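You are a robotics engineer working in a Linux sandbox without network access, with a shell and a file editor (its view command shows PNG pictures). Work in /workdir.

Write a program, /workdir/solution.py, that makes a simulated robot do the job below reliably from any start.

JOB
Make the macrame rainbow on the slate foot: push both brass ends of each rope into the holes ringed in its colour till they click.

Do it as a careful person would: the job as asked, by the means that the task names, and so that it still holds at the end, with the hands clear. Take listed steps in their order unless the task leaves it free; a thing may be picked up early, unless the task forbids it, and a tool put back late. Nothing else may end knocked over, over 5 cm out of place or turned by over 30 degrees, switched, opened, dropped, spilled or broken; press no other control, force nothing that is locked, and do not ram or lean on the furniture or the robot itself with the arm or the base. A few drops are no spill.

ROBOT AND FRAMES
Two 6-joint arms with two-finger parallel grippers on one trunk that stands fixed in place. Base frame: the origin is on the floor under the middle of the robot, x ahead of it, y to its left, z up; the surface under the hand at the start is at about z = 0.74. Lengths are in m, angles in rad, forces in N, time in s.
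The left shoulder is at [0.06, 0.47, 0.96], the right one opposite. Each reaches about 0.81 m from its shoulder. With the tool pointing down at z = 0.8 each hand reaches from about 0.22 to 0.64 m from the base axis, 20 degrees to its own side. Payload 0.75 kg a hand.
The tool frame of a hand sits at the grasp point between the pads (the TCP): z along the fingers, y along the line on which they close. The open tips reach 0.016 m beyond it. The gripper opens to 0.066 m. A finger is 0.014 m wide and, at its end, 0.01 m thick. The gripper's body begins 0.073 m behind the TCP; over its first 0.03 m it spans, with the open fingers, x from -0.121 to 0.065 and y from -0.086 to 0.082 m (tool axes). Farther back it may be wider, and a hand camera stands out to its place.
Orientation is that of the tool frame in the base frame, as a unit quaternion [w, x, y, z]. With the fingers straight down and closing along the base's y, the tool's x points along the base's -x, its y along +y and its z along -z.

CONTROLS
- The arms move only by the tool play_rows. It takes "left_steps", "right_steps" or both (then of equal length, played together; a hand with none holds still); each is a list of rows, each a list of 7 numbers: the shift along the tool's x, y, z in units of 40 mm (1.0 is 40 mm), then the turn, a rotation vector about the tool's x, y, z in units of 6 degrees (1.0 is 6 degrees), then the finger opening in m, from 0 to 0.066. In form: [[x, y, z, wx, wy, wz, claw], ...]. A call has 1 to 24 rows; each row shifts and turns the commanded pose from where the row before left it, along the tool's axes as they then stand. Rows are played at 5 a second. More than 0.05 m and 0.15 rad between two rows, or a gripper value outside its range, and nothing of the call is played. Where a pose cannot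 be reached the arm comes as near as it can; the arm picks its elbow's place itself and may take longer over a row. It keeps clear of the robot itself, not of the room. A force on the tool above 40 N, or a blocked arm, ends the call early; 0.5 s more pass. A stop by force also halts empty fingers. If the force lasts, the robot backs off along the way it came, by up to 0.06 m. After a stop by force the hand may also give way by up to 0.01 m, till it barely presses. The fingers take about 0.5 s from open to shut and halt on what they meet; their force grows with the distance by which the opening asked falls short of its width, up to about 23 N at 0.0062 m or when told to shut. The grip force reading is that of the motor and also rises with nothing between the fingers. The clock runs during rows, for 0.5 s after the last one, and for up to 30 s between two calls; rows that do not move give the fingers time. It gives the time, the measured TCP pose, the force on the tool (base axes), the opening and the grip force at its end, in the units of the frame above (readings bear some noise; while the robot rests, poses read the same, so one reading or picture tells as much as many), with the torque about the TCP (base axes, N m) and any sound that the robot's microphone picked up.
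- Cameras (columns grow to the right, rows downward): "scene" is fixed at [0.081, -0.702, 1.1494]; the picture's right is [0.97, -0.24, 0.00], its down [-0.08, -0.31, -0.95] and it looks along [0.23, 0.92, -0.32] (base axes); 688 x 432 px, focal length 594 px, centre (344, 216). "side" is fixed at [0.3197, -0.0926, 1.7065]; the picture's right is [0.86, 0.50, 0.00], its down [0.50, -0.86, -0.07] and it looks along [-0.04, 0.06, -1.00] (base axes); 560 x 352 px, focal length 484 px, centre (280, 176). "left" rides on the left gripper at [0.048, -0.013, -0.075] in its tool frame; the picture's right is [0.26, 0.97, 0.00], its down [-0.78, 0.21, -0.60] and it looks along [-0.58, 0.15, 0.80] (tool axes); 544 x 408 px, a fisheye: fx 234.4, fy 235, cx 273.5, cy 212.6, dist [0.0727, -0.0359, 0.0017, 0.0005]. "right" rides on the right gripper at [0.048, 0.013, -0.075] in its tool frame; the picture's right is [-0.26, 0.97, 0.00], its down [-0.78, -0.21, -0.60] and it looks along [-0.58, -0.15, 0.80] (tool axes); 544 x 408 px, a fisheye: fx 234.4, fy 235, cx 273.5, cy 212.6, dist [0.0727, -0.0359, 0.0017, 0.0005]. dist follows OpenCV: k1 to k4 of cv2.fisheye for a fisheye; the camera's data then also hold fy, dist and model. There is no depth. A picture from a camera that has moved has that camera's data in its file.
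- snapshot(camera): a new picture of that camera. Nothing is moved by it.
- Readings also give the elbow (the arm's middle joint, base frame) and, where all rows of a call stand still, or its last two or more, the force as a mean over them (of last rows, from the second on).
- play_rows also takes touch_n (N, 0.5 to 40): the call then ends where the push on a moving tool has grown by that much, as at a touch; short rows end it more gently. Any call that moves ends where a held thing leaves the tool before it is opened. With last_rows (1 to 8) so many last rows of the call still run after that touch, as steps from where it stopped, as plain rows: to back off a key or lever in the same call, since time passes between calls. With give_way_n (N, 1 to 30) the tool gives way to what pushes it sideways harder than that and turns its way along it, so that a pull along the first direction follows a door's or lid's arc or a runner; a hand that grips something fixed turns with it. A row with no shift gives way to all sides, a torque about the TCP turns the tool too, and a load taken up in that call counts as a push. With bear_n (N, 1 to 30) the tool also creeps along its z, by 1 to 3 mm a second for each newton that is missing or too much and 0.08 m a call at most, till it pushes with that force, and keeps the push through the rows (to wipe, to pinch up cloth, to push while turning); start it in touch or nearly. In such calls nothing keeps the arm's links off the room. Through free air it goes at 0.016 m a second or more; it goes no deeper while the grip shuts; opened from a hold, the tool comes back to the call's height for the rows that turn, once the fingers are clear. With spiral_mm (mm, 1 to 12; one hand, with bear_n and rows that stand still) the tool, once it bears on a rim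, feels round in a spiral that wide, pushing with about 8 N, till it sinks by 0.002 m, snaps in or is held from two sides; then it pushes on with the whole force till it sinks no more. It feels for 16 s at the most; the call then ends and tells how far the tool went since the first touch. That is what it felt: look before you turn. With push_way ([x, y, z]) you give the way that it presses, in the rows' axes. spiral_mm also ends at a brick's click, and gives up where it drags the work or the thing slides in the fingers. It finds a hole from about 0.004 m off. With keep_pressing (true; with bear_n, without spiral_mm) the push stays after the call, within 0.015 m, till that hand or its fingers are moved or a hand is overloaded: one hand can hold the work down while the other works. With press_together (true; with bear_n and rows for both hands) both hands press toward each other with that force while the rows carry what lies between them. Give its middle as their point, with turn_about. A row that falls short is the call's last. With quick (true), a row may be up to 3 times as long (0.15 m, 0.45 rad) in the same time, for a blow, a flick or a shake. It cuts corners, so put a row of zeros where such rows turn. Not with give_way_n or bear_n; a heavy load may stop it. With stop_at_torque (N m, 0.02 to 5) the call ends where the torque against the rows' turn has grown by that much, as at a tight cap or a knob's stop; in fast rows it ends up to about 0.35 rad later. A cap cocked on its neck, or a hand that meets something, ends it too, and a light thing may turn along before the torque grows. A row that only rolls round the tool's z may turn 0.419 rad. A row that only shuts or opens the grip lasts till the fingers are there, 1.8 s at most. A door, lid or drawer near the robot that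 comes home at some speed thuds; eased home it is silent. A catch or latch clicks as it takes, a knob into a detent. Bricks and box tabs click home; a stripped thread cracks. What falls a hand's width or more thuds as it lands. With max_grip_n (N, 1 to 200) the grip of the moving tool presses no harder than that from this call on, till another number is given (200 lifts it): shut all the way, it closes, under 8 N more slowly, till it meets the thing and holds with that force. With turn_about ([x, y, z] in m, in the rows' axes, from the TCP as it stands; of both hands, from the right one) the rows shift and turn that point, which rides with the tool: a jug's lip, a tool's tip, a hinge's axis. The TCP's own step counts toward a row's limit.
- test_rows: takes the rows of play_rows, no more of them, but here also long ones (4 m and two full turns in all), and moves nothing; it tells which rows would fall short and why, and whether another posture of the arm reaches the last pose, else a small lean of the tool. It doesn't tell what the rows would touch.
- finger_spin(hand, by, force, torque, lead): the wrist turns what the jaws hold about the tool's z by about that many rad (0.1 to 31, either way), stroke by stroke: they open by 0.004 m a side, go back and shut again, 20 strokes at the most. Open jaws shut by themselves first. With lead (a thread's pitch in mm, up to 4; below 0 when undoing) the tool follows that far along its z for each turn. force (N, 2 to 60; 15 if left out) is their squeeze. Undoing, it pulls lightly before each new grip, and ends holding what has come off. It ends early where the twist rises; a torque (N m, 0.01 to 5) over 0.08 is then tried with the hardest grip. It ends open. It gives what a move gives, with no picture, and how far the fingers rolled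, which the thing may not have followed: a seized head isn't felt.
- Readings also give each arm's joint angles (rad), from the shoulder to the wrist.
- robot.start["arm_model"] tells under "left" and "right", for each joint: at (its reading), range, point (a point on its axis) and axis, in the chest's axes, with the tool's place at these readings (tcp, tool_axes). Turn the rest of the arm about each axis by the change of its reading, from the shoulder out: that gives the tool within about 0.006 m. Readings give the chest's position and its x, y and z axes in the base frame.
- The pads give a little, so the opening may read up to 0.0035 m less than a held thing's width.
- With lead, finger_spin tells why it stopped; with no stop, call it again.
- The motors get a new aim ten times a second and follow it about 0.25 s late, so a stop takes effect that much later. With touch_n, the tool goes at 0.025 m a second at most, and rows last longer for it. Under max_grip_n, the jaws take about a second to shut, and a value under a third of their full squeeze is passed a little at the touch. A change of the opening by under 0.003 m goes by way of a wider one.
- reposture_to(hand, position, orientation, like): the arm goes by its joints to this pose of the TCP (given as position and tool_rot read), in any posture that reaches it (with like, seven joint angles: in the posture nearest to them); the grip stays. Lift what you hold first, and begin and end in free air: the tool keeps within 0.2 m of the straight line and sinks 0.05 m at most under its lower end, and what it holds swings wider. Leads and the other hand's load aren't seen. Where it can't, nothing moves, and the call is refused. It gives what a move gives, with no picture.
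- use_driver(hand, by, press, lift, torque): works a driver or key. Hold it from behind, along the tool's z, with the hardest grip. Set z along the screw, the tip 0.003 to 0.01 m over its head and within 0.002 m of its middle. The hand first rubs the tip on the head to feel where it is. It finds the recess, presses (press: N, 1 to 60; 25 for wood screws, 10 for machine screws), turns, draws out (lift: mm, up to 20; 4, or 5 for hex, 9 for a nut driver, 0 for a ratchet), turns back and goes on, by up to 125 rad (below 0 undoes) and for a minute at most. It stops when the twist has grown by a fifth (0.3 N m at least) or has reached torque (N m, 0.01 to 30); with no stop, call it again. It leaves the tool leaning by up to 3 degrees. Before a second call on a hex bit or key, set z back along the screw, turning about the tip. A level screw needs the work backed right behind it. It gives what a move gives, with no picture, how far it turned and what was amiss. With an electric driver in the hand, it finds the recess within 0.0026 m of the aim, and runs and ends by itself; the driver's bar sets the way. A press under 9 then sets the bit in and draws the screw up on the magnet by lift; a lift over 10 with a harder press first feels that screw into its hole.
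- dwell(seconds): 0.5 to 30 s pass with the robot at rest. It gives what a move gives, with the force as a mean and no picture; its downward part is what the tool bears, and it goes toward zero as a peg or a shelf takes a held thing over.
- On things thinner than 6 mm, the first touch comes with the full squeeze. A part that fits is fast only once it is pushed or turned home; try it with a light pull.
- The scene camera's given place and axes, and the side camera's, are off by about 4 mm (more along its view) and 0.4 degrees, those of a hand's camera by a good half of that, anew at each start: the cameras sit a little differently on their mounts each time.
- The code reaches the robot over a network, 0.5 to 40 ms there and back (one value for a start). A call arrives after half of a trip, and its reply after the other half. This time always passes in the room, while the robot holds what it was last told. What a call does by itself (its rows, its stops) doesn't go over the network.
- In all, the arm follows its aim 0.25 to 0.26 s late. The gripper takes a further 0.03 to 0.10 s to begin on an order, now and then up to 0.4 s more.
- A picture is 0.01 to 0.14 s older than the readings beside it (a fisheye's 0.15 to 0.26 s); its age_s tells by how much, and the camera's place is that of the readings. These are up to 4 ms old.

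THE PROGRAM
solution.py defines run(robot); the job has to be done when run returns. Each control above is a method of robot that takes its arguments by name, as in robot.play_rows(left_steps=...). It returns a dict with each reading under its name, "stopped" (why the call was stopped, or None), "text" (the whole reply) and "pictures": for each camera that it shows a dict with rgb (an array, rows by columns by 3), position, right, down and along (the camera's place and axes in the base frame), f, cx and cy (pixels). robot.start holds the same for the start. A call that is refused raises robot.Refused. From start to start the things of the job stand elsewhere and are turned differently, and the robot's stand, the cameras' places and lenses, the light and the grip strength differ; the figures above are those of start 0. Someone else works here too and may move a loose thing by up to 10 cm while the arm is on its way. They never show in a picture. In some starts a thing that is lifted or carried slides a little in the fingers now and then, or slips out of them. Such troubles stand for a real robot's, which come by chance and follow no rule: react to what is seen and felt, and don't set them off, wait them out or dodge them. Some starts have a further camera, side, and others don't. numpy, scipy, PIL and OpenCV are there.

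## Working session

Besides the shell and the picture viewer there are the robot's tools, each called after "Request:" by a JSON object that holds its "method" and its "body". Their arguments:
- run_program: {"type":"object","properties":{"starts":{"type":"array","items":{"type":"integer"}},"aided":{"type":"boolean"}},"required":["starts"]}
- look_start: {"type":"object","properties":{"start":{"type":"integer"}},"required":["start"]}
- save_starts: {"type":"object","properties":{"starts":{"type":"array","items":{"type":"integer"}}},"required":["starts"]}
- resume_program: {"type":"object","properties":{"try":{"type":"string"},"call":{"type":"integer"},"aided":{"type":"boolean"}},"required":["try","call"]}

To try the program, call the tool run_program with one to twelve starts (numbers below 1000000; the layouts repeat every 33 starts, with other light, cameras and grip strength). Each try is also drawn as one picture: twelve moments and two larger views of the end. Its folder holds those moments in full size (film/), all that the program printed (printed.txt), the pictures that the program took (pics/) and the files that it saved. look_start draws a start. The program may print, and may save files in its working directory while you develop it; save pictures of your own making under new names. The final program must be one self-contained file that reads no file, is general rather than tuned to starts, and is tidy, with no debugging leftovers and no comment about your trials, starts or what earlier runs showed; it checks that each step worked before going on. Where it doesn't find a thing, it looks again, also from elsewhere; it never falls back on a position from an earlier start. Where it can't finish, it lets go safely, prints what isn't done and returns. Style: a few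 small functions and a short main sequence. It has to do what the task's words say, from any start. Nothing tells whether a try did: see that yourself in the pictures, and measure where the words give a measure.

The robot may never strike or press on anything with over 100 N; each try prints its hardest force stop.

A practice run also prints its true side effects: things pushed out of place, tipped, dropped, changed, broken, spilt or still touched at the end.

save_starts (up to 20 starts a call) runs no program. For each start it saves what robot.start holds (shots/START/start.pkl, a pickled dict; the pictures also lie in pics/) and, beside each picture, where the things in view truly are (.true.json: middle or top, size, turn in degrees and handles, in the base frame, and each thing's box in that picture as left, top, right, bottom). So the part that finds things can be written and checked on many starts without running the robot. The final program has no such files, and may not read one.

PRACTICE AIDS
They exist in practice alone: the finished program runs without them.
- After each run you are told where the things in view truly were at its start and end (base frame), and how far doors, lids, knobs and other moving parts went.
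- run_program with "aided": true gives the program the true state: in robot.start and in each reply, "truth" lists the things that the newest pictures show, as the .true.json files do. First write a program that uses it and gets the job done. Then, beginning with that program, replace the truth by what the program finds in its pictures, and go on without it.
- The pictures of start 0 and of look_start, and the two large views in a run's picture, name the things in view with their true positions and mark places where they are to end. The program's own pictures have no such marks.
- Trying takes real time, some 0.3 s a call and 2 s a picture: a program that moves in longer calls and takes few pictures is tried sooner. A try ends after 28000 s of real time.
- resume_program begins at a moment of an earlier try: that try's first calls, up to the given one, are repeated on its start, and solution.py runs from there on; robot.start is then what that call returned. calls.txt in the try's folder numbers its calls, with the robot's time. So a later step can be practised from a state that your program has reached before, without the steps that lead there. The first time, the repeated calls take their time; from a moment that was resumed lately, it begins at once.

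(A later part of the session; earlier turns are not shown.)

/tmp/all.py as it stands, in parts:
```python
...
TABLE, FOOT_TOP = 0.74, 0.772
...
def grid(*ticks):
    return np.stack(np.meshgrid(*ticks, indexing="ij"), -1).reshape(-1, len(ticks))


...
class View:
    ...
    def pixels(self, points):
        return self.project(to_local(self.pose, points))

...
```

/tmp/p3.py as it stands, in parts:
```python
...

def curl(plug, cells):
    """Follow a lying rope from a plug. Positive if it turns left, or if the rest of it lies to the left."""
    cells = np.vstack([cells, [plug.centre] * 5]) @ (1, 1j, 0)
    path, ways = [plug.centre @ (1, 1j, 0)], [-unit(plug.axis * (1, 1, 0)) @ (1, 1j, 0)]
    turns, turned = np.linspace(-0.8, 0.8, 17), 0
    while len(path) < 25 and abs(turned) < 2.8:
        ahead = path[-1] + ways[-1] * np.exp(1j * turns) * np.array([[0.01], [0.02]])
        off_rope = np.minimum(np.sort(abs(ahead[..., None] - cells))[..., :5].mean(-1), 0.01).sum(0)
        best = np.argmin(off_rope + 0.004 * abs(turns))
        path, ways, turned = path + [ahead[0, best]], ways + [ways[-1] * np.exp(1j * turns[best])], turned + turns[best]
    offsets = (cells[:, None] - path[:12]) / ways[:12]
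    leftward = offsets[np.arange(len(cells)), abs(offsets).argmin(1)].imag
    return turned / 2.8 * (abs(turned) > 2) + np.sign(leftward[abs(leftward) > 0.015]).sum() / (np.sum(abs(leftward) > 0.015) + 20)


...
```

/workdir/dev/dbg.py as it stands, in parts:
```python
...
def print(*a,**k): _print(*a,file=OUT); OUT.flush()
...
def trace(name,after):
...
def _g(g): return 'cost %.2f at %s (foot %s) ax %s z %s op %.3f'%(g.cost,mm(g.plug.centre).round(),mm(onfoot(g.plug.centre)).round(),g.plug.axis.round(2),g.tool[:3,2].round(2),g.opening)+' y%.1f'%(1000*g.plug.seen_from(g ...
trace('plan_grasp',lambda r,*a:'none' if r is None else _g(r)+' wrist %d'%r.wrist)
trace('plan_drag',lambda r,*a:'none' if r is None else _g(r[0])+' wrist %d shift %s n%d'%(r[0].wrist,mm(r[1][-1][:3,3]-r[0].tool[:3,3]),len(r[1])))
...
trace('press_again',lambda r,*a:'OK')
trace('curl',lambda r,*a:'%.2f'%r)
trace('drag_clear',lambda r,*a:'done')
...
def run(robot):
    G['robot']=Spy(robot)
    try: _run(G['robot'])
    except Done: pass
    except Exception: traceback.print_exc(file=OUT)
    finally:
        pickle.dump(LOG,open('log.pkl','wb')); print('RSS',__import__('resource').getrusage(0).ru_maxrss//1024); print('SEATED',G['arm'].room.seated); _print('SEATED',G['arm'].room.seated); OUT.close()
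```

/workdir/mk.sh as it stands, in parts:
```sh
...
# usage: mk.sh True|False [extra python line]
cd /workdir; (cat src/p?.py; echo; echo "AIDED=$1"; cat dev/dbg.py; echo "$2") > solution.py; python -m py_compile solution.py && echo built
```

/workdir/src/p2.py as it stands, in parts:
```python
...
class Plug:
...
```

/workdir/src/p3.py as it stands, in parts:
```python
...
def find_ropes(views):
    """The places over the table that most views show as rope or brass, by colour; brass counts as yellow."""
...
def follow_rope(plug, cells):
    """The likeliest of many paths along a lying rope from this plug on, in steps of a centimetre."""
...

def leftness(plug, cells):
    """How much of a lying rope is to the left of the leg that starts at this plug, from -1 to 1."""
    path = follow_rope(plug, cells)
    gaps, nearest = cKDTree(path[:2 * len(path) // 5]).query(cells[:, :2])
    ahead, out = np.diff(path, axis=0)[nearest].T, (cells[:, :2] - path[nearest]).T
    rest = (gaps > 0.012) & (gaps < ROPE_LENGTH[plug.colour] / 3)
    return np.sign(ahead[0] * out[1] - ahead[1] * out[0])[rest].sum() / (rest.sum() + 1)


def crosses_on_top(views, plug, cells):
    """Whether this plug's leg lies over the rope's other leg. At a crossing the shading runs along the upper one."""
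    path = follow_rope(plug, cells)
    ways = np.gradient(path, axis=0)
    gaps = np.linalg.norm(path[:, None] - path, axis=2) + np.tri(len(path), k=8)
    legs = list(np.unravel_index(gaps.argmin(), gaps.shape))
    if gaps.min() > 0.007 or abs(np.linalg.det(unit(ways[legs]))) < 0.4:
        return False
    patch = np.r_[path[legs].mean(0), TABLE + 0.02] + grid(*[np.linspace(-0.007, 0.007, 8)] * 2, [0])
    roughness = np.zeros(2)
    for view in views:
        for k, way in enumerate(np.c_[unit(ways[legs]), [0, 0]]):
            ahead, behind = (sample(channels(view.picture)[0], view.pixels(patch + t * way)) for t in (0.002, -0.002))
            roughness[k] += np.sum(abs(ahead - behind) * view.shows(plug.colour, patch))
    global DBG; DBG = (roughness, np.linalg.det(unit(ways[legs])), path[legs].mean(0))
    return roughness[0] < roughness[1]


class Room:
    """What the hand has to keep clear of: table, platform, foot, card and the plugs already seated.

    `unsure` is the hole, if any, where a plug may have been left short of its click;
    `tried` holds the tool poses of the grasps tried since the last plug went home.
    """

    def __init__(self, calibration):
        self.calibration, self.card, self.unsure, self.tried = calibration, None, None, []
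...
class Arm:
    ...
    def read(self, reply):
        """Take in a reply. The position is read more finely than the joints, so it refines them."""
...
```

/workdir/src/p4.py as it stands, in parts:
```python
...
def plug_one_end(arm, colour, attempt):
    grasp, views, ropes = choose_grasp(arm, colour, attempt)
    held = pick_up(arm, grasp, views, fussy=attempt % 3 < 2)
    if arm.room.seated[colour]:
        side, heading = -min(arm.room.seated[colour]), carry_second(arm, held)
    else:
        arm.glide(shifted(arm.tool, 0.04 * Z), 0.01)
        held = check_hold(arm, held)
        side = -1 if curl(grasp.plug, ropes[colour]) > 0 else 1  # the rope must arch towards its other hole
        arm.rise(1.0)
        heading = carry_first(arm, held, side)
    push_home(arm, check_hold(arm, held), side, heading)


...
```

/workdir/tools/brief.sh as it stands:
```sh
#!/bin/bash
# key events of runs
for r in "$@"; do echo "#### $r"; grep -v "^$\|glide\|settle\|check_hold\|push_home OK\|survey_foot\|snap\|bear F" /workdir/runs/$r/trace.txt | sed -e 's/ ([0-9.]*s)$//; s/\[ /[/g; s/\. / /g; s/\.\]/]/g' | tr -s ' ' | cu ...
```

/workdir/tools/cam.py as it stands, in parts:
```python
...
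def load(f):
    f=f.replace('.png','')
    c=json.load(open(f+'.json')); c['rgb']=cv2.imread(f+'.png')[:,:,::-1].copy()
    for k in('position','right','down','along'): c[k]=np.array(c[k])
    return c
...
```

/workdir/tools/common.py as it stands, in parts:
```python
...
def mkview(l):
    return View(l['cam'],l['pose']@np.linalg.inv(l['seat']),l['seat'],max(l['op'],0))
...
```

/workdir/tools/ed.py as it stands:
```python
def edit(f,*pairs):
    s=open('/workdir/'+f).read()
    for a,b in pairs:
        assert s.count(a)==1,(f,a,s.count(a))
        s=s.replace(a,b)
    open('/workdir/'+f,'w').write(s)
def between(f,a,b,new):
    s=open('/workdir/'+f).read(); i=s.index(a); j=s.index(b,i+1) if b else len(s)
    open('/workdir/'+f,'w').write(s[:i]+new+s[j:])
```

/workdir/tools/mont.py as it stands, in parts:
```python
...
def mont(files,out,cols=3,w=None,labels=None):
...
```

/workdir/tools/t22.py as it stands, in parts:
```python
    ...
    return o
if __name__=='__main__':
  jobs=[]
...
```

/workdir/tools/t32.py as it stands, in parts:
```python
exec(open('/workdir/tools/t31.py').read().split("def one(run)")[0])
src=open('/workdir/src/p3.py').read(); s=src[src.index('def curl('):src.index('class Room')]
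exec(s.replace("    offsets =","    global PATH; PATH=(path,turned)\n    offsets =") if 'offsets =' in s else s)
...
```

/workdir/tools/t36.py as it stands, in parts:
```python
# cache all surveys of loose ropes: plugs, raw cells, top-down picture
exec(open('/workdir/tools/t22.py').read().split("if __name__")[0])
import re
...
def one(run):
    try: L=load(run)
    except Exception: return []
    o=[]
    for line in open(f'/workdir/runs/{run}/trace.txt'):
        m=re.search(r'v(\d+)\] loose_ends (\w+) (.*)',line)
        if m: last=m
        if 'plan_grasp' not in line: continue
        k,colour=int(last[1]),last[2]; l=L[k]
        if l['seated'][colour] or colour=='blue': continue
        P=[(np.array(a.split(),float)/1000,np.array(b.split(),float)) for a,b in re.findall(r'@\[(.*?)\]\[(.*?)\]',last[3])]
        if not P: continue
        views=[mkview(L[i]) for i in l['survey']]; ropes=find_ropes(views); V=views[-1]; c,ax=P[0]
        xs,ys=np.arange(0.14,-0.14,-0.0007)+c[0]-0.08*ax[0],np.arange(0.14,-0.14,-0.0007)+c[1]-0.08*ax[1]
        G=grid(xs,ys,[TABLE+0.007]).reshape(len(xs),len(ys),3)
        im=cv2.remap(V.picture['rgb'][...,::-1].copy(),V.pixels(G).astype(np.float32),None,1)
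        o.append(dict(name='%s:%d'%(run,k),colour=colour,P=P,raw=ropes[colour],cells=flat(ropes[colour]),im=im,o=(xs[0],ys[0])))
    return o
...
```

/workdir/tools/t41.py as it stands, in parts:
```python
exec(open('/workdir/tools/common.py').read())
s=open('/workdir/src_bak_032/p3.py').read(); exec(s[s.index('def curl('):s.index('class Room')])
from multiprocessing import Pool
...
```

View /workdir/view/a.png

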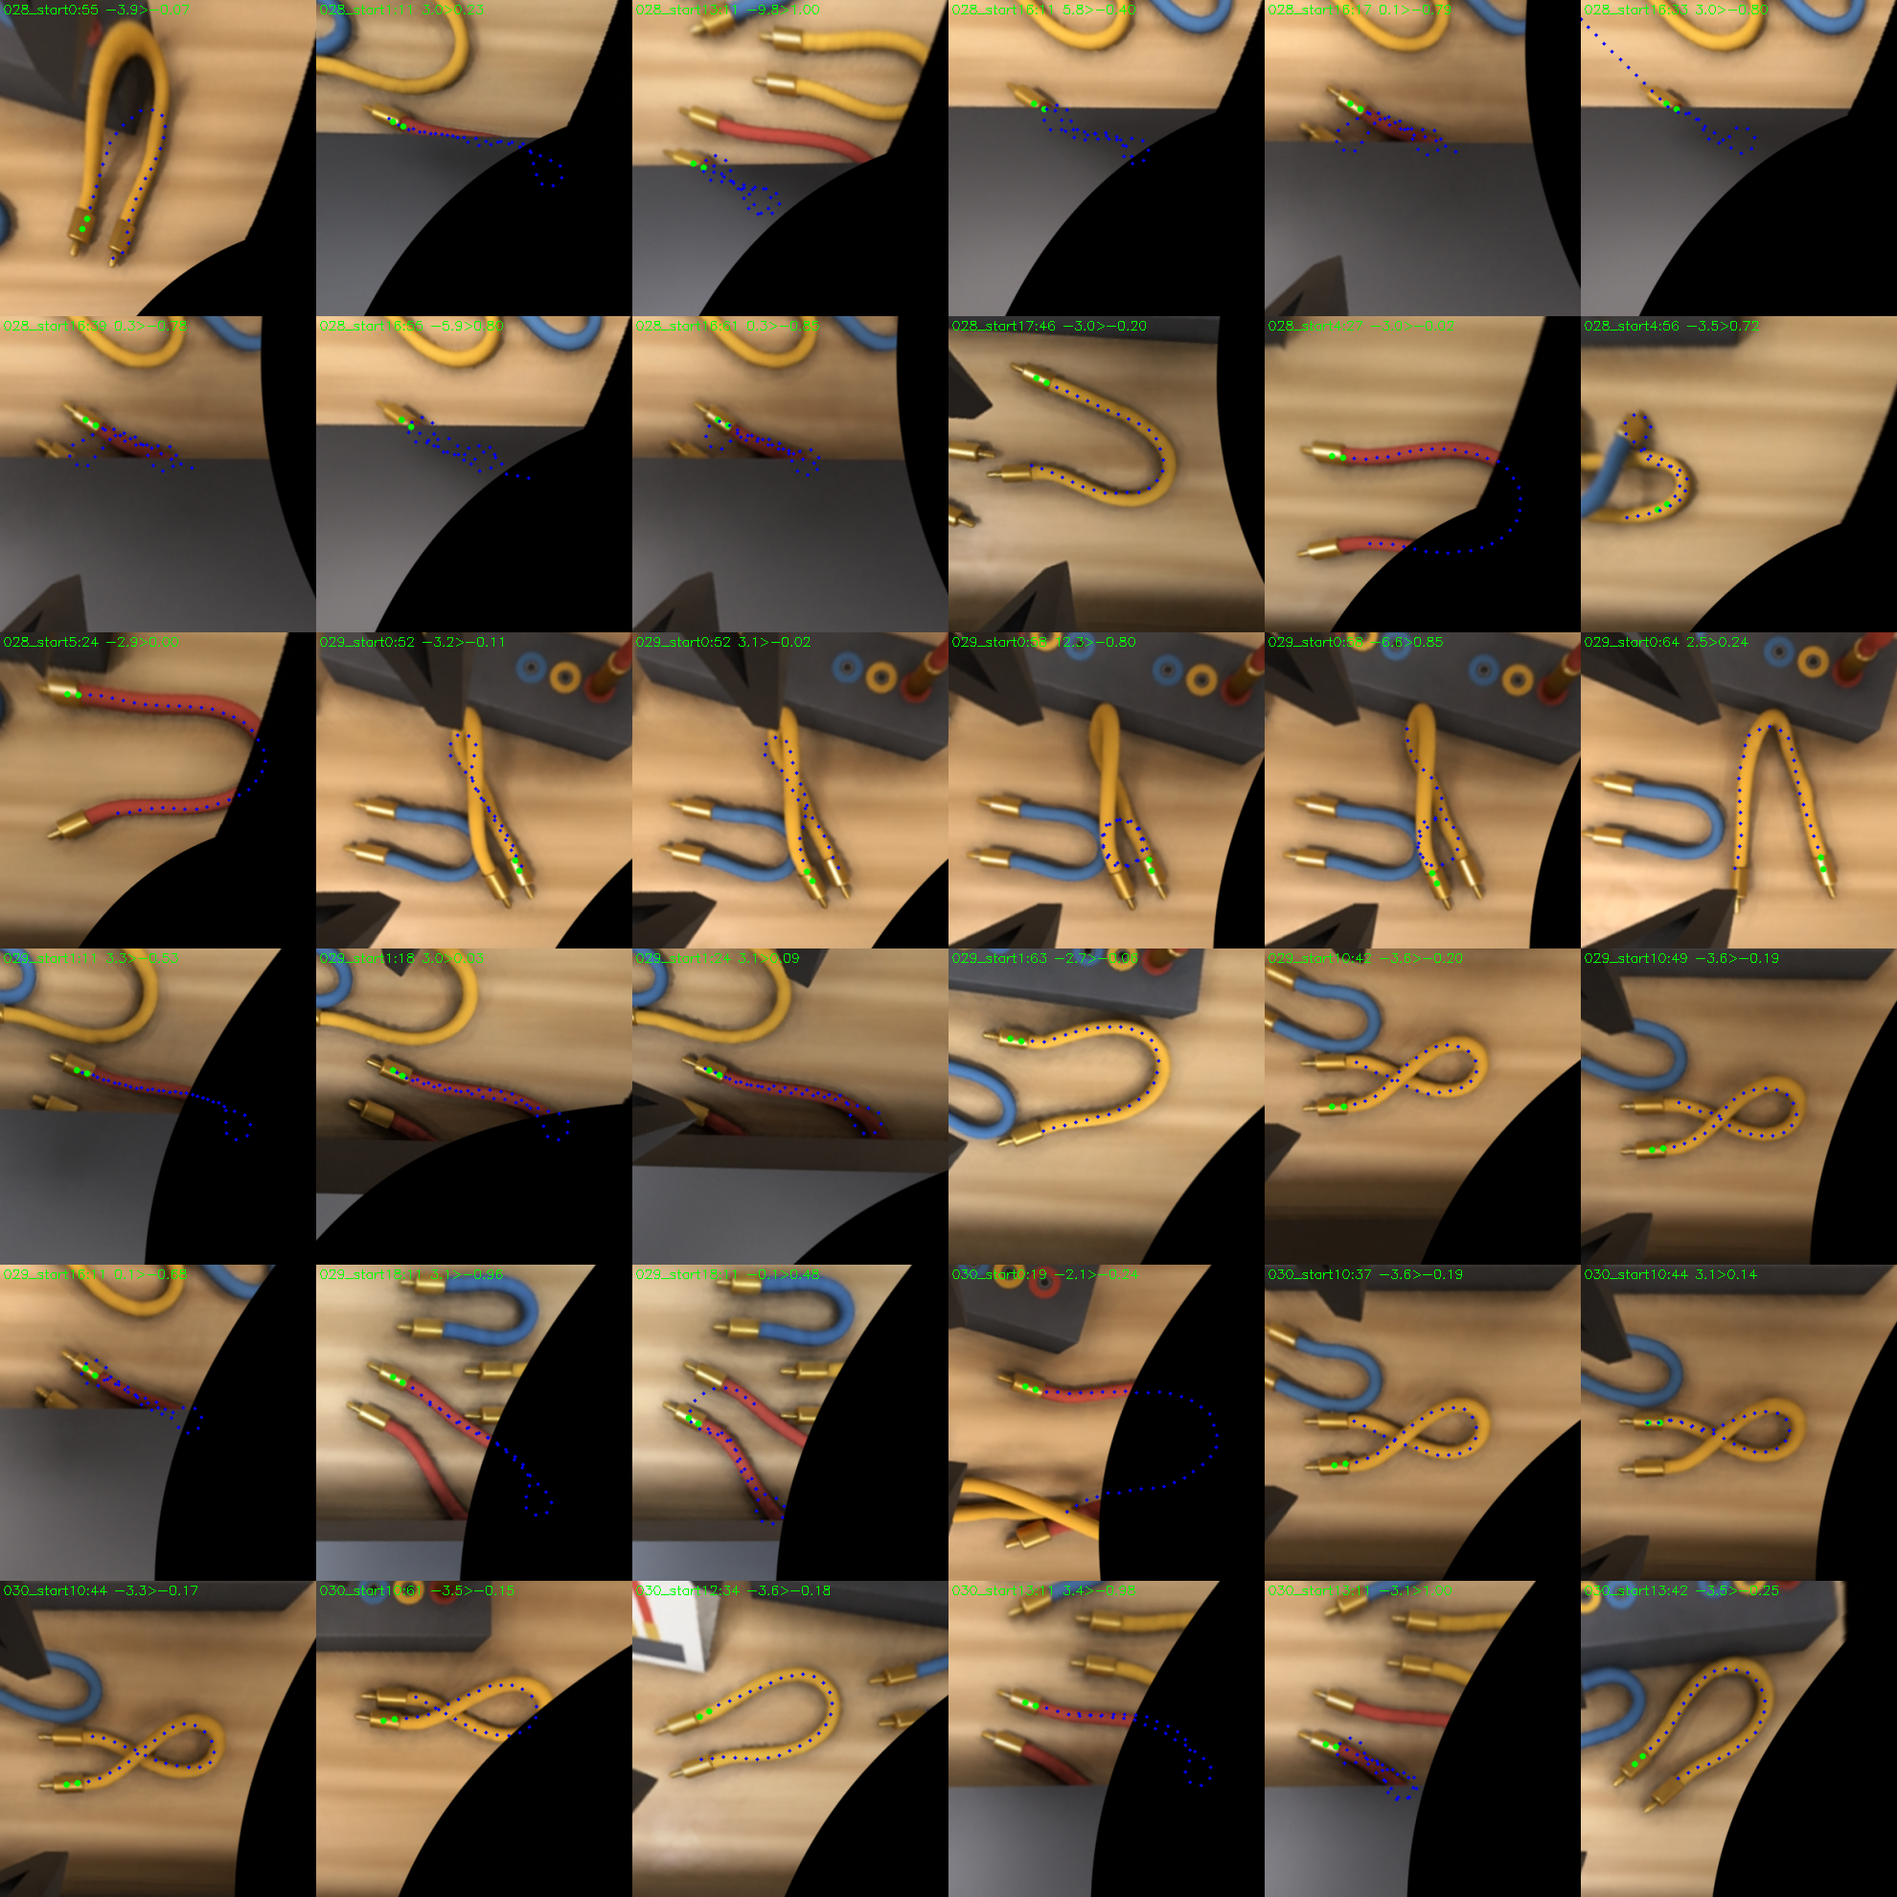

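```bash
cd /workdir; cat > /tmp/e.py <<'EOF'
exec(open('/workdir/tools/ed.py').read())
between('src/p3.py',"def leftness(","def crosses_on_top",'''def gaps_within(path):
    """The distances between each point of a path and those well behind it."""
    return np.linalg.norm(path[:, None] - path, axis=2) + np.tri(len(path), k=7)


def bends_left(plug, cells):
    """Whether a lying rope bends to the left from this plug on.

    Where its bend is hidden, the path runs back on itself; then the side on which the rest lies decides.
    """
    path = follow_rope(plug, cells)
    steps = np.diff(path, axis=0) @ (1, 1j)
    if np.mean(gaps_within(path).min(1) < 0.008) < 0.16:
        return np.angle(steps[1:] / steps[:-1]).sum() > 0
    gaps, nearest = cKDTree(path[:2 * len(path) // 5]).query(cells[:, :2])
    leftward = ((cells[:, :2] - path[nearest]) @ (1, 1j) / steps[nearest]).imag
    return np.sign(leftward[(gaps > 0.012) & (gaps < 0.12)]).sum() > 0


''')
edit('src/p3.py',("""    ways = np.gradient(path, axis=0)
    gaps = np.linalg.norm(path[:, None] - path, axis=2) + np.tri(len(path), k=8)
""","""    ways, gaps = np.gradient(path, axis=0), gaps_within(path)
"""))
edit('src/p4.py',("side = -1 if curl(grasp.plug, ropes[colour]) > 0 else 1","side = -1 if bends_left(grasp.plug, ropes[colour]) else 1"))
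edit('dev/dbg.py',("trace('curl',lambda r,*a:'%.2f'%r)","trace('bends_left',lambda r,*a:str(r))\ntrace('crosses_on_top',lambda r,*a:r or None)"))
EOF
python /tmp/e.py
cat > tools/t42.py <<'EOF'
exec(open('/workdir/tools/t22.py').read().split("if __name__")[0])
import re
s=open('/workdir/src_bak_032/p3.py').read(); exec(s[s.index('def curl('):s.index('class Room')])
def one(run):
    global DBG
    try: L=load(run)
    except Exception: return []
    o=[]
    for line in open(f'/workdir/runs/{run}/trace.txt'):
        m=re.search(r'v(\d+)\] loose_ends (\w+) (.*)',line)
        if m: last=m
        if 'plan_grasp' not in line: continue
        k,colour=int(last[1]),last[2]; l=L[k]
        if l['seated'][colour] or colour=='blue': continue
        P=[(np.array(a.split(),float)/1000,np.array(b.split(),float)) for a,b in re.findall(r'@\[(.*?)\]\[(.*?)\]',last[3])]
        if not P: continue
        views=[mkview(L[i]) for i in l['survey']]; cells=find_ropes(views)[colour]; V=views[-1]
        for c,ax in P:
            p=Plug(c,ax,colour); DBG=None; top=crosses_on_top(views,p,cells); path=follow_rope(p,cells); left=bends_left(p,cells); share=np.mean(gaps_within(path).min(1) < 0.008)
            if DBG is None and left==(curl(p,cells)>0): continue
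            xs,ys=np.arange(0.14,-0.14,-0.001)+c[0]-0.08*ax[0],np.arange(0.14,-0.14,-0.001)+c[1]-0.08*ax[1]
            G=grid(xs,ys,[TABLE+0.007]).reshape(len(xs),len(ys),3)
            im=cv2.remap(V.picture['rgb'][...,::-1].copy(),V.pixels(G).astype(np.float32),None,1)
            f=lambda x,y:(int((ys[0]-y)/0.001),int((xs[0]-x)/0.001))
            cv2.circle(im,f(*path[0]),4,(0,255,0),-1)
            if DBG: cv2.circle(im,f(*DBG[2]),14,(255,0,0),1)
            o.append((DBG is not None,im,'%s:%d %s %.2f '%(run.replace('start',''),k,'L' if left else 'R',share)+('%s %.2f'%('TOP' if top else 'und',DBG[0][0]/DBG[0][1]) if DBG else '')))
    return o
if __name__=='__main__':
  R=sum(Pool(2).map(one,sys.argv[1:],1),[]); pickle.dump(R,open('/tmp/t42.pkl','wb')); print(len(R),[r[2] for r in R])
  A=[r for r in R if r[0]]; mont([r[1] for r in A],'/workdir/view/a.png',8,250,[r[2] for r in A])
  A=[r for r in R if not r[0]]; mont([r[1] for r in A],'/workdir/view/b.png',6,280,[r[2] for r in A])
EOF
time python tools/t42.py 029_start10 031_start10 032_start10 032_start43 028_start3 032_start3 029_start0 031_start48 032_start15 029_start18 030_start13 029_start1 032_start37 031_start4
```

```text
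48 ['029_10:42 R 0.07 TOP 0.21', '029_10:42 L 0.07 und 4.99', '029_10:49 R 0.03 TOP 0.38', '029_10:57 R 0.07 TOP 0.38', '029_10:57 R 0.07 TOP 0.41', '029_10:66 R 0.07 TOP 0.39', '029_10:66 L 0.07 und 3.34', '029_10:74 L 0.07 und 3.18', '029_10:74 L 0.10 und 3.47', '029_10:83 R 0.07 TOP 0.49', '029_10:83 L 0.07 und 3.43', '029_10:90 R 0.10 TOP 0.48', '029_10:98 L 0.10 und 3.59', '029_10:113 R 0.10 TOP 0.34', '029_10:113 L 0.07 und 2.45', '031_10:39 R 0.07 TOP 0.34', '031_10:39 L 0.03 und 3.17', '031_10:47 R 0.03 TOP 0.27', '031_10:63 R 0.07 TOP 0.32', '031_10:71 L 0.07 und 2.92', '031_10:71 R 0.07 TOP 0.32', '032_10:39 R 0.07 TOP 0.26', '032_10:39 L 0.07 und 3.69', '032_10:47 R 0.03 TOP 0.35', '032_10:47 L 0.07 und 2.15', '032_10:55 L 0.03 und 3.03', '032_43:39 R 0.07 TOP 0.27', '032_43:39 L 0.07 und 2.88', '032_43:47 R 0.24 TOP 0.71', '032_43:47 R 0.03 TOP 0.36', '032_43:55 L 0.10 TOP 0.74', '032_43:55 L 0.07 und 5.25', '028_3:9 R 0.06 und 3.76', '028_3:9 L 0.03 TOP 0.36', '032_3:9 L 0.06 TOP 0.34', '032_3:9 R 0.06 und 2.40', '029_0:52 L 0.10 TOP 0.95', '029_0:58 R 0.52 ', '029_0:58 L 0.24 und 1.36', '031_48:43 R 0.31 ', '029_18:11 R 0.33 ', '029_18:11 L 0.28 und 1.09', '030_13:11 R 0.33 ', '030_13:11 L 0.44 und 2.13', '029_1:11 R 0.42 und 1.94', '029_1:18 L 0.36 und 2.08', '029_1:24 L 0.39 und 2.80', '032_37:41 L 0.03 TOP 0.44']
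real	0m50.574s
user	1m33.369s
sys	0m0.755s
```

View /workdir/view/a.png

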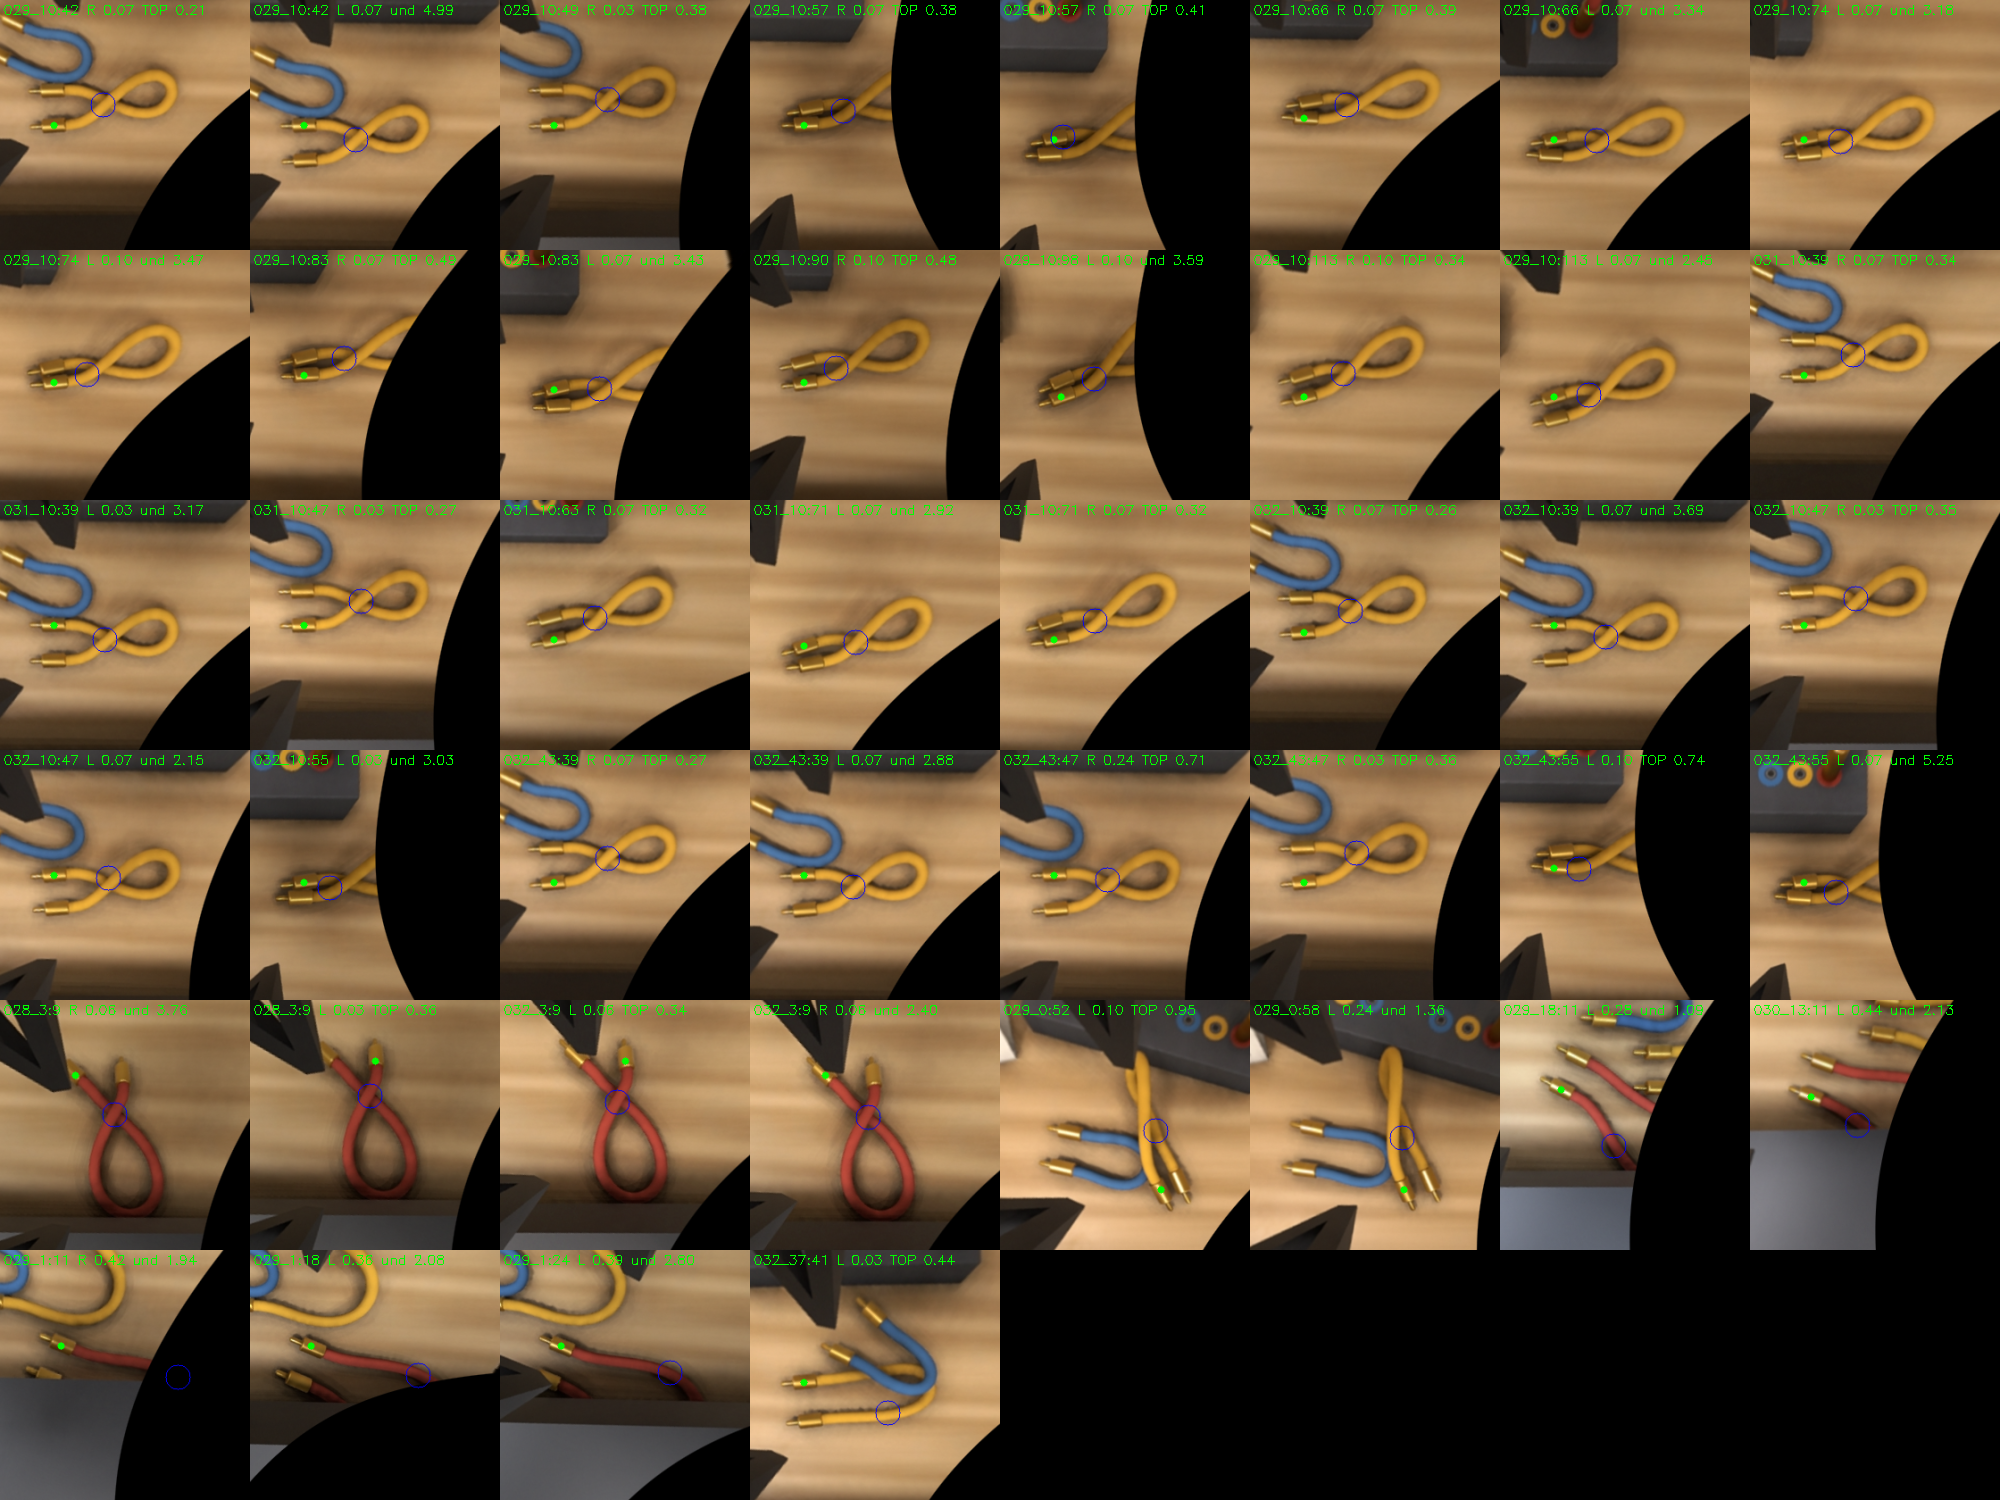

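View /workdir/view/b.png

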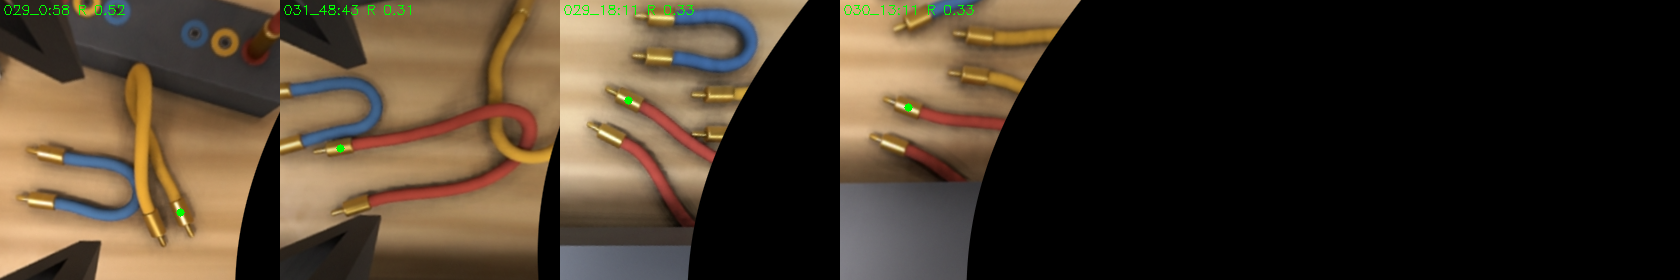

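```bash
cd /workdir; tools/brief.sh 032_start10 | sed -n 1,200p | cut -c1-175; grep -B8 -A3 "out of reach" runs/032_start10/trace.txt runs/032_start15/trace.txt | cut -c20-230
```

```text
#### 032_start10
[5 5s v1] FOOT MOVED [0.4447 -0.0437 0.0489] [0.456 -0.0511 0.0024]
[31 25s v9] loose_ends red 0.89@[226 -3 749][-0.1 1 0 ]
[31 25s v9] plan_grasp cost 2.33 at [226 -3 749] (foot [-233 48 -23]) ax [-0.12 0.99 0.01] z [-0.52 0.42 -0.75] op 0.021 y3.5 wrist 1
[31 25s v9] plan_drag cost 0.83 at [260 -132 748] (foot [-199 -80 -24]) ax [-0.07 -1 -0 ] z [-0.09 0.01 -1 ] op 0.021 y3.5 wrist 1 shift [100 -240 8] n2
[44 57s v9] drag_clear done
[65 74s v15] loose_ends red 0.87@[345 -237 748][0 1 -0] 0.76@[266 -244 748][-0.3 1 -0 ]
[65 74s v15] plan_grasp cost 0.13 at [345 -237 748] (foot [-114 -184 -24]) ax [0.01 1 -0.01] z [-0 0.46 -0.89] op 0.029 y-0.0 wrist 1
[69 80s v16] refine_plug moved [0.4 -0 -0.3] score 0.93 close 0.95
[74 86s v17] sidestep 0.7 score 0.96
[83 98s v18] pick_up held [4.4 -0.2 13 ] ang 63 fit 0.65 w 0.0141
[85 100s v19] curl -3.15
[98 115s v20] carry_first heading 0 side 1
[111 132s v22] enter_hole probe -1.0 depth 3.7 tip [-0.6 92.5 -3.7]
[114 148s v22] press True depth 16.8
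[132 168s v25] loose_ends red 0.71@[406 -25 759][-0.7 0.1 -0.7]
[135 171s v26] loose_ends red 0.83@[406 -25 759][-0.7 0.1 -0.7]
[135 171s v26] plan_grasp cost 0.86 at [406 -25 759] (foot [-53 28 -13]) ax [-0.74 0.05 -0.67] z [0.25 0.03 -0.97] op 0.020 y0.0 wrist 1
[138 175s v27] refine_plug moved [-0.3 -0.2 0.2] score 0.89 close 0.91
[140 177s v28] sidestep -0.3 score 0.95
[145 183s v29] pick_up held [4.4 -0.1 14.2] ang 66 fit 0.62 w 0.0142
[153 190s v29] carry_second heading 0
[164 204s v31] enter_hole probe -1.0 depth 4.0 tip [ 0.6 -91.8 -4 ]
[165 210s v31] press True depth 14.5
[179 225s v33] inspect {'red': {1, -1}, 'yellow': set(), 'blue': set()}
[197 239s v39] loose_ends yellow 0.91@[263 12 747][-0.1 1 -0 ] 0.90@[301 15 748][-0 1 -0]
[197 239s v39] plan_grasp cost 1.18 at [301 15 748] (foot [-158 66 -24]) ax [-0.01 1 -0.01] z [0.06 0.46 -0.88] op 0.021 y3.5 wrist 1
[204 249s v40] refine_plug moved [0 0 -0.1] score 0.96 close 0.97
[207 253s v41] sidestep 0.3 score 0.99
yellow rope: something is in the fingers' way
[215 264s v41] recover opening 0.066
[234 280s v47] loose_ends yellow 0.92@[263 13 747][-0 1 -0] 0.87@[300 16 747][-0 1 -0]
[234 280s v47] plan_grasp cost 1.27 at [263 13 747] (foot [-196 64 -25]) ax [-0.04 1 -0 ] z [-0.11 0.46 -0.88] op 0.021 y3.5 wrist 1
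[234 280s v47] plan_drag cost 0.61 at [318 -96 748] (foot [-140 -45 -24]) ax [0.23 0.97 0 ] z [0.03 -0.01 -1 ] op 0.021 y-3.5 wrist 1 shift [ 60 -140 8] n2
[249 312s v47] drag_clear done
[273 332s v53] loose_ends yellow 0.65@[328 -129 747][-0 1 -0] 0.55@[346 -135 748][-0.1 1 0 ]
[279 339s v55] loose_ends yellow 0.73@[329 -129 748][-0 1 -0] 0.60@[346 -135 748][-0.1 1 -0 ]
[279 339s v55] plan_grasp cost 0.72 at [329 -129 748] (foot [-129 -78 -24]) ax [-0.02 1 -0.02] z [-0.02 0.45 -0.89] op 0.021 y3.5 wrist 1
[286 350s v56] refine_plug moved [-0.2 -0.1 -0.1] score 0.77 close 0.81
[291 356s v57] sidestep 0.1 score 0.91
[296 362s v58] pick_up held [3.1 -0.2 13.6] ang 63 fit 0.64 w 0.0141
[298 364s v59] curl -3.60
[312 380s v60] carry_first heading 0 side 1
[325 397s v62] enter_hole probe -1.0 depth 4.5 tip [0.2 63.9 -4.5]
[326 402s v62] press True depth 14.7
[344 422s v65] loose_ends yellow 0.69@[444 46 799][-0.2 -0.1 -1 ]
[352 429s v67] loose_ends yellow 0.75@[444 46 799][-0.2 -0.1 -1 ]
[352 429s v67] plan_grasp cost 2.85 at [444 46 799] (foot [-15 98 27]) ax [-0.23 -0.09 -0.97] z [0.75 -0.1 -0.66] op 0.029 y-0.0 wrist 1
[357 437s v68] refine_plug moved [-3.3 -0.9 -0.5] score 0.78 close 0.83
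[362 443s v69] sidestep 0.5 score 0.72
[370 453s v70] pick_up held [3.6 0.3 12.1] ang 70 fit 0.36 w 0.0145
[376 459s v70] carry_second heading 0
[389 476s v72] enter_hole probe -1.0 depth 4.5 tip [-0.4 -63.6 -4.5]
[391 487s v72] press True depth 20.0
[405 502s v74] inspect {'red': {1, -1}, 'yellow': {1, -1}, 'blue': set()}
[423 516s v80] loose_ends blue 0.71@[345 87 749][0.4 0.9 -0.1] 0.69@[387 66 750][0.5 0.9 -0.1]
[426 520s v81] loose_ends blue 0.82@[346 87 749][0.4 0.9 -0 ] 0.80@[388 66 749][0.5 0.9 -0.1]
[426 520s v81] plan_grasp cost 0.14 at [346 87 749] (foot [-114 138 -23]) ax [0.43 0.9 -0.05] z [0.23 0.5 -0.84] op 0.029 y-0.0 wrist 1
[433 531s v82] refine_plug moved [-0.3 0.1 -0.3] score 0.86 close 0.86
[435 534s v83] sidestep 0.0 score 0.87
[441 541s v84] pick_up held [0.1 -0.2 12.6] ang 55 fit 0.64 w 0.0143
[443 544s v85] curl 3.45
blue rope: out of reach
[451 557s v85] recover opening 0.066
[470 572s v91] loose_ends blue 0.73@[347 85 749][0.5 0.9 -0.1] 0.73@[391 62 749][0.6 0.8 -0.1]
[476 578s v93] loose_ends blue 0.84@[347 86 748][0.5 0.9 -0 ] 0.84@[391 62 748][0.6 0.8 -0 ]
[476 578s v93] plan_grasp cost 0.68 at [391 62 748] (foot [-68 114 -24]) ax [0.57 0.82 -0.04] z [0.33 0.29 -0.9 ] op 0.029 y0.0 wrist 1
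[480 586s v94] refine_plug moved [-0.5 0.4 0.1] score 0.84 close 0.80
[485 593s v95] sidestep 0.3 score 0.79
[494 604s v96] pick_up held [1.4 -0.3 15 ] ang 64 fit 0.58 w 0.0142
[496 606s v97] curl -3.00
 [496] REFUSED reposture_to it found no way there; nothing moved
 [497 608.6 play_rows] {'right hand out of reach, approached as far as the arm can': 'row 8 (row 8: joint 6 at its end (1 is at the shoulder); short by 0.027 m and 0.017 
blue rope: the arm fell short: out of reach
[507 626s v97] recover opening 0.066
[528 645s v103] loose_ends blue 0.73@[395 67 749][0.5 0.8 -0 ] 0.70@[354 89 749][0.5 0.9 -0.1]
[531 649s v104] loose_ends blue 0.84@[395 67 748][0.5 0.8 -0 ] 0.81@[354 89 749][0.5 0.9 -0 ]
[531 649s v104] plan_grasp cost 1.43 at [354 89 749] (foot [-106 140 -23]) ax [0.49 0.87 -0.04] z [0.42 0.26 -0.87] op 0.021 y-3.5 wrist 1
[531 649s v104] plan_drag cost 0.06 at [328 12 748] (foot [-131 63 -24]) ax [0.24 -0.97 -0 ] z [0.03 0.01 -1 ] op 0.029 y0.0 wrist 1 shift [-40 -40 8] n2
[544 675s v104] drag_clear done
[564 691s v110] loose_ends blue 0.72@[359 28 750][0.6 0.8 -0.1] 0.69@[298 55 750][0.3 1 -0 ]
[570 697s v112] loose_ends blue 0.81@[359 28 749][0.6 0.8 -0.1] 0.77@[298 55 750][0.3 1 -0 ]
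[570 697s v112] plan_grasp cost 0.00 at [359 28 749] (foot [-100 79 -23]) ax [0.62 0.78 -0.06] z [0.29 0.3 -0.91] op 0.029 y0.0 wrist 1
[575 706s v113] refine_plug moved [-0.3 0.3 0.1] score 0.84 close 0.87
[579 712s v114] sidestep -0.2 score 0.85
[585 718s v115] pick_up held [2.5 -0.4 13.6] ang 67 fit 0.45 w 0.0143
[587 721s v116] curl -2.55
 [589] REFUSED reposture_to it found no way there; nothing moved
 [591] REFUSED reposture_to it found no way there; nothing moved
[603 749s v117] carry_first heading 0 side 1
[616 766s v119] enter_hole probe -1.0 depth 4.5 tip [-0.1 35.9 -4.5]
[617 771s v119] press True depth 14.2
[637 794s v122] loose_ends blue 0.51@[451 -81 799][0.3 -0.2 -0.9]
[644 801s v124] loose_ends blue 0.54@[451 -81 799][0.3 -0.2 -0.9]
[644 801s v124] plan_grasp cost 0.63 at [451 -81 799] (foot [-6 -28 27]) ax [0.31 -0.24 -0.92] z [0.87 0.27 -0.42] op 0.021 y-3.5 wrist 1
[647 806s v125] refine_plug moved [0.1 -0 -0.4] score 0.81 close 0.88
[649 808s v126] sidestep 0.3 score 0.92
[660 822s v127] pick_up held [5 0.5 10.5] ang 54 fit 0.67 w 0.0142
[666 828s v127] carry_second heading -12
[683 851s v130] enter_hole probe -1.0 depth 4.1 tip [-0.6 -35.9 -4.1]
[684 856s v130] press True depth 13.9
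[698 872s v132] inspect {'red': {1, -1}, 'yellow': {1, -1}, 'blue': {1, -1}}
RSS 319
SEATED {'red': {1, -1}, 'yellow': {1, -1}, 'blue': {1, -1}}
ace.txt-[435 534s v83] sidestep 0.0 score 0.87 (0.0s)
ace.txt-[437 537s v83]      settle miss [-0.1  0.1 -0.8] [ 0.  -0.   0.3] F [ 2.  6. -4.]
ace.txt-[438 539s v83]      glide miss [0.8 1.2 2.4] [ 0.1  0.3 -0.3] F [-3. -8.  4.]
ace.txt-[441 541s v84] check_hold c [ 0.1 -0.2 12.6] ang 55.1 yaw 0.5 fit 0.64 tip [-103.7  161.3  -24.2] rings 0 F [-0. -3. -0.] w 0.0143 (1.1s)
ace.txt-[441 541s v84] pick_up held [ 0.1 -0.2 12.6] ang 55 fit 0.64 w 0.0143 (19.0s)
ace.txt-[442 544s v84]      glide miss [ 0.2 -0.4 -2.6] [-0.1  0.   0.2] F [ 5.  8. -4.]
ace.txt-[443 544s v85] check_hold c [ 0.2  0.2 12. ] ang 55.1 yaw -0.1 fit 0.79 tip [-103.2  160.7   13.5] rings 47 F [ 5.  8. -4.] w 0.0143 (0.9s)
ace.txt-[443 544s v85] curl 3.45 (0.1s)
ace.txt:blue rope: out of reach
ace.txt-[445 546s v85]      glide miss [-0.1 -1.3 -3.6] [-0.1 -0.7 -0.4] F [ 1.  0. -6.]
ace.txt-[446 547s v85]      glide miss [ 0.7  0.  -0.6] [-0.2 -0.2  0.3] F [ 4.  8. -5.]
ace.txt-[447 550s v85]      glide miss [1.3 0.2 5.1] [-0.3  0.7 -0.1] F [ 1. -0.  2.]

ace.txt-[490 600s v95]      settle miss [-0.  -0.5  0.6] [-0.2 -0.1 -0.4] F [ 2.  6. -3.]
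ace.txt-[491 602s v95]      glide miss [-0.7 -0.   1.9] [ 0.1  0.1 -0.2] F [ -7. -10.   6.]
ace.txt-[494 604s v96] check_hold c [ 1.4 -0.3 15. ] ang 63.6 yaw 0.4 fit 0.58 tip [-54.4 136.3 -24.7] rings 46 F [ 5.  8. -0.] w 0.0142 (1.3s)
ace.txt-[494 604s v96] pick_up held [ 1.4 -0.3 15. ] ang 64 fit 0.58 w 0.0142 (16.6s)
ace.txt-[495 606s v96]      glide miss [-1.9 -0.3 -1.7] [ 0.5 -0.4 -0.1] F [ 4.  6. -5.]
ace.txt-[496 606s v97] check_hold c [ 1.5  0.  14.3] ang 64.9 yaw 0.3 fit 0.77 tip [-56.4 135.9  14.5] rings 32 F [ 4.  6. -5.] w 0.0142 (1.0s)
ace.txt-[496 606s v97] curl -3.00 (0.1s)
ace.txt-   [496] REFUSED reposture_to it found no way there; nothing moved
ace.txt:   [497 608.6 play_rows] {'right hand out of reach, approached as far as the arm can': 'row 8 (row 8: joint 6 at its end (1 is at the shoulder); short by 0.027 m and 0.017 rad)'}
ace.txt:blue rope: the arm fell short: out of reach
ace.txt-[500 612s v97]      glide miss [-0.5 -2.3 -5.6] [-0.4 -0.6  0.3] F [ -4. -10.  -4.]
ace.txt-[501 613s v97]      glide miss [ 1.1  0.3 -0.2] [-0.5  0.4  0.3] F [1. 3. 0.]
ace.txt-[503 619s v97]      glide miss [0.6 3.7 6.6] [ 0.5  0.5 -0.4] F [0. 0. 3.]

ace.txt-[382 472s v76] sidestep 0.3 score 0.88 (0.0s)
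ace.txt-[384 475s v76]      settle miss [-0.5  0.4  0. ] [ 0.  -0.1  0.3] F [-3. -3.  2.]
ace.txt-[385 477s v76]      glide miss [-0.4 -2.2  1.5] [ 0.1 -0.5  0.1] F [-6. -8.  7.]
ace.txt-[388 479s v77] check_hold c [ 5.   0.  12.6] ang 63.8 yaw 0.0 fit 0.53 tip [-80.1 155.2 -23.2] rings 0 F [-1. -0. -0.] w 0.0144 (1.0s)
ace.txt-[388 479s v77] pick_up held [ 5.   0.  12.6] ang 64 fit 0.53 w 0.0144 (12.1s)
ace.txt-[389 481s v77]      glide miss [-1.4 -0.9 -2.7] [ 0.2 -0.6 -0.5] F [ 1.  3. -5.]
ace.txt-[390 481s v78] check_hold c [ 5.1  0.3 12.4] ang 64.1 yaw -0.3 fit 0.73 tip [-81.5 154.6  14. ] rings 50 F [ 1.  3. -5.] w 0.0144 (1.0s)
ace.txt-[390 481s v78] curl -3.15 (0.1s)
ace.txt:blue rope: out of reach
ace.txt-[392 484s v78]      glide miss [-1.8 -0.2 -1.1] [ 0.4 -0.2 -0.1] F [ 1.  2. -5.]
ace.txt-[393 485s v78]      glide miss [-0.1 -0.5 -0.1] [-0.1 -0.2  0. ] F [-1. -2. -4.]
ace.txt-[394 488s v78]      glide miss [1.3 0.4 1.2] [-0.2  0.5 -0.1] F [1. 2. 3.]

ace.txt-[435 535s v88]      settle miss [ 0.6 -0.5 -0.3] [-0.4 -0.  -0.1] F [-4. -7.  2.]
ace.txt-[436 537s v88]      glide miss [-1.7  1.5  1.4] [ 0.6 -0.3 -0. ] F [ -7. -11.   7.]
ace.txt-[439 539s v89] check_hold c [ 0.9  0.1 13.4] ang 63.0 yaw 0.7 fit 0.61 tip [-125.5  191.   -24.2] rings 0 F [ 1.  2. -0.] w 0.0147 (1.5s)
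ace.txt-[439 539s v89] pick_up held [ 0.9  0.1 13.4] ang 63 fit 0.61 w 0.0147 (15.2s)
ace.txt-[440 541s v89]      glide miss [-0.1 -0.6 -1.8] [-0.  -0.2 -0.3] F [ 4.  3. -6.]
ace.txt-[441 541s v90] check_hold c [ 0.8  0.2 13.7] ang 65.2 yaw 0.8 fit 0.80 tip [-125.8  190.4   14.5] rings 0 F [ 4.  3. -6.] w 0.0147 (1.0s)
ace.txt-[441 541s v90] curl 3.15 (0.1s)
ace.txt-   [441] REFUSED reposture_to it found no way there; nothing moved
ace.txt:   [442 543.6 play_rows] {'right hand out of reach, approached as far as the arm can': 'row 8 (row 8: joint 6 at its end (1 is at the shoulder); short by 0.017 m and 0.017 rad)'}
ace.txt:blue rope: the arm fell short: out of reach
ace.txt-[445 547s v90]      glide miss [-1.8 -1.7 -1.5] [ 0.2 -0.  -0.2] F [-0. -0. -5.]
ace.txt-[446 548s v90]      glide miss [ 1.3 -0.2 -0.2] [ 0.3 -0.  -0.3] F [-5. -7. -3.]
ace.txt-[448 555s v90]      glide miss [-2.6  4.1 -0.4] [ 0.   0.2 -0.4] F [-1. -2.  3.]
```

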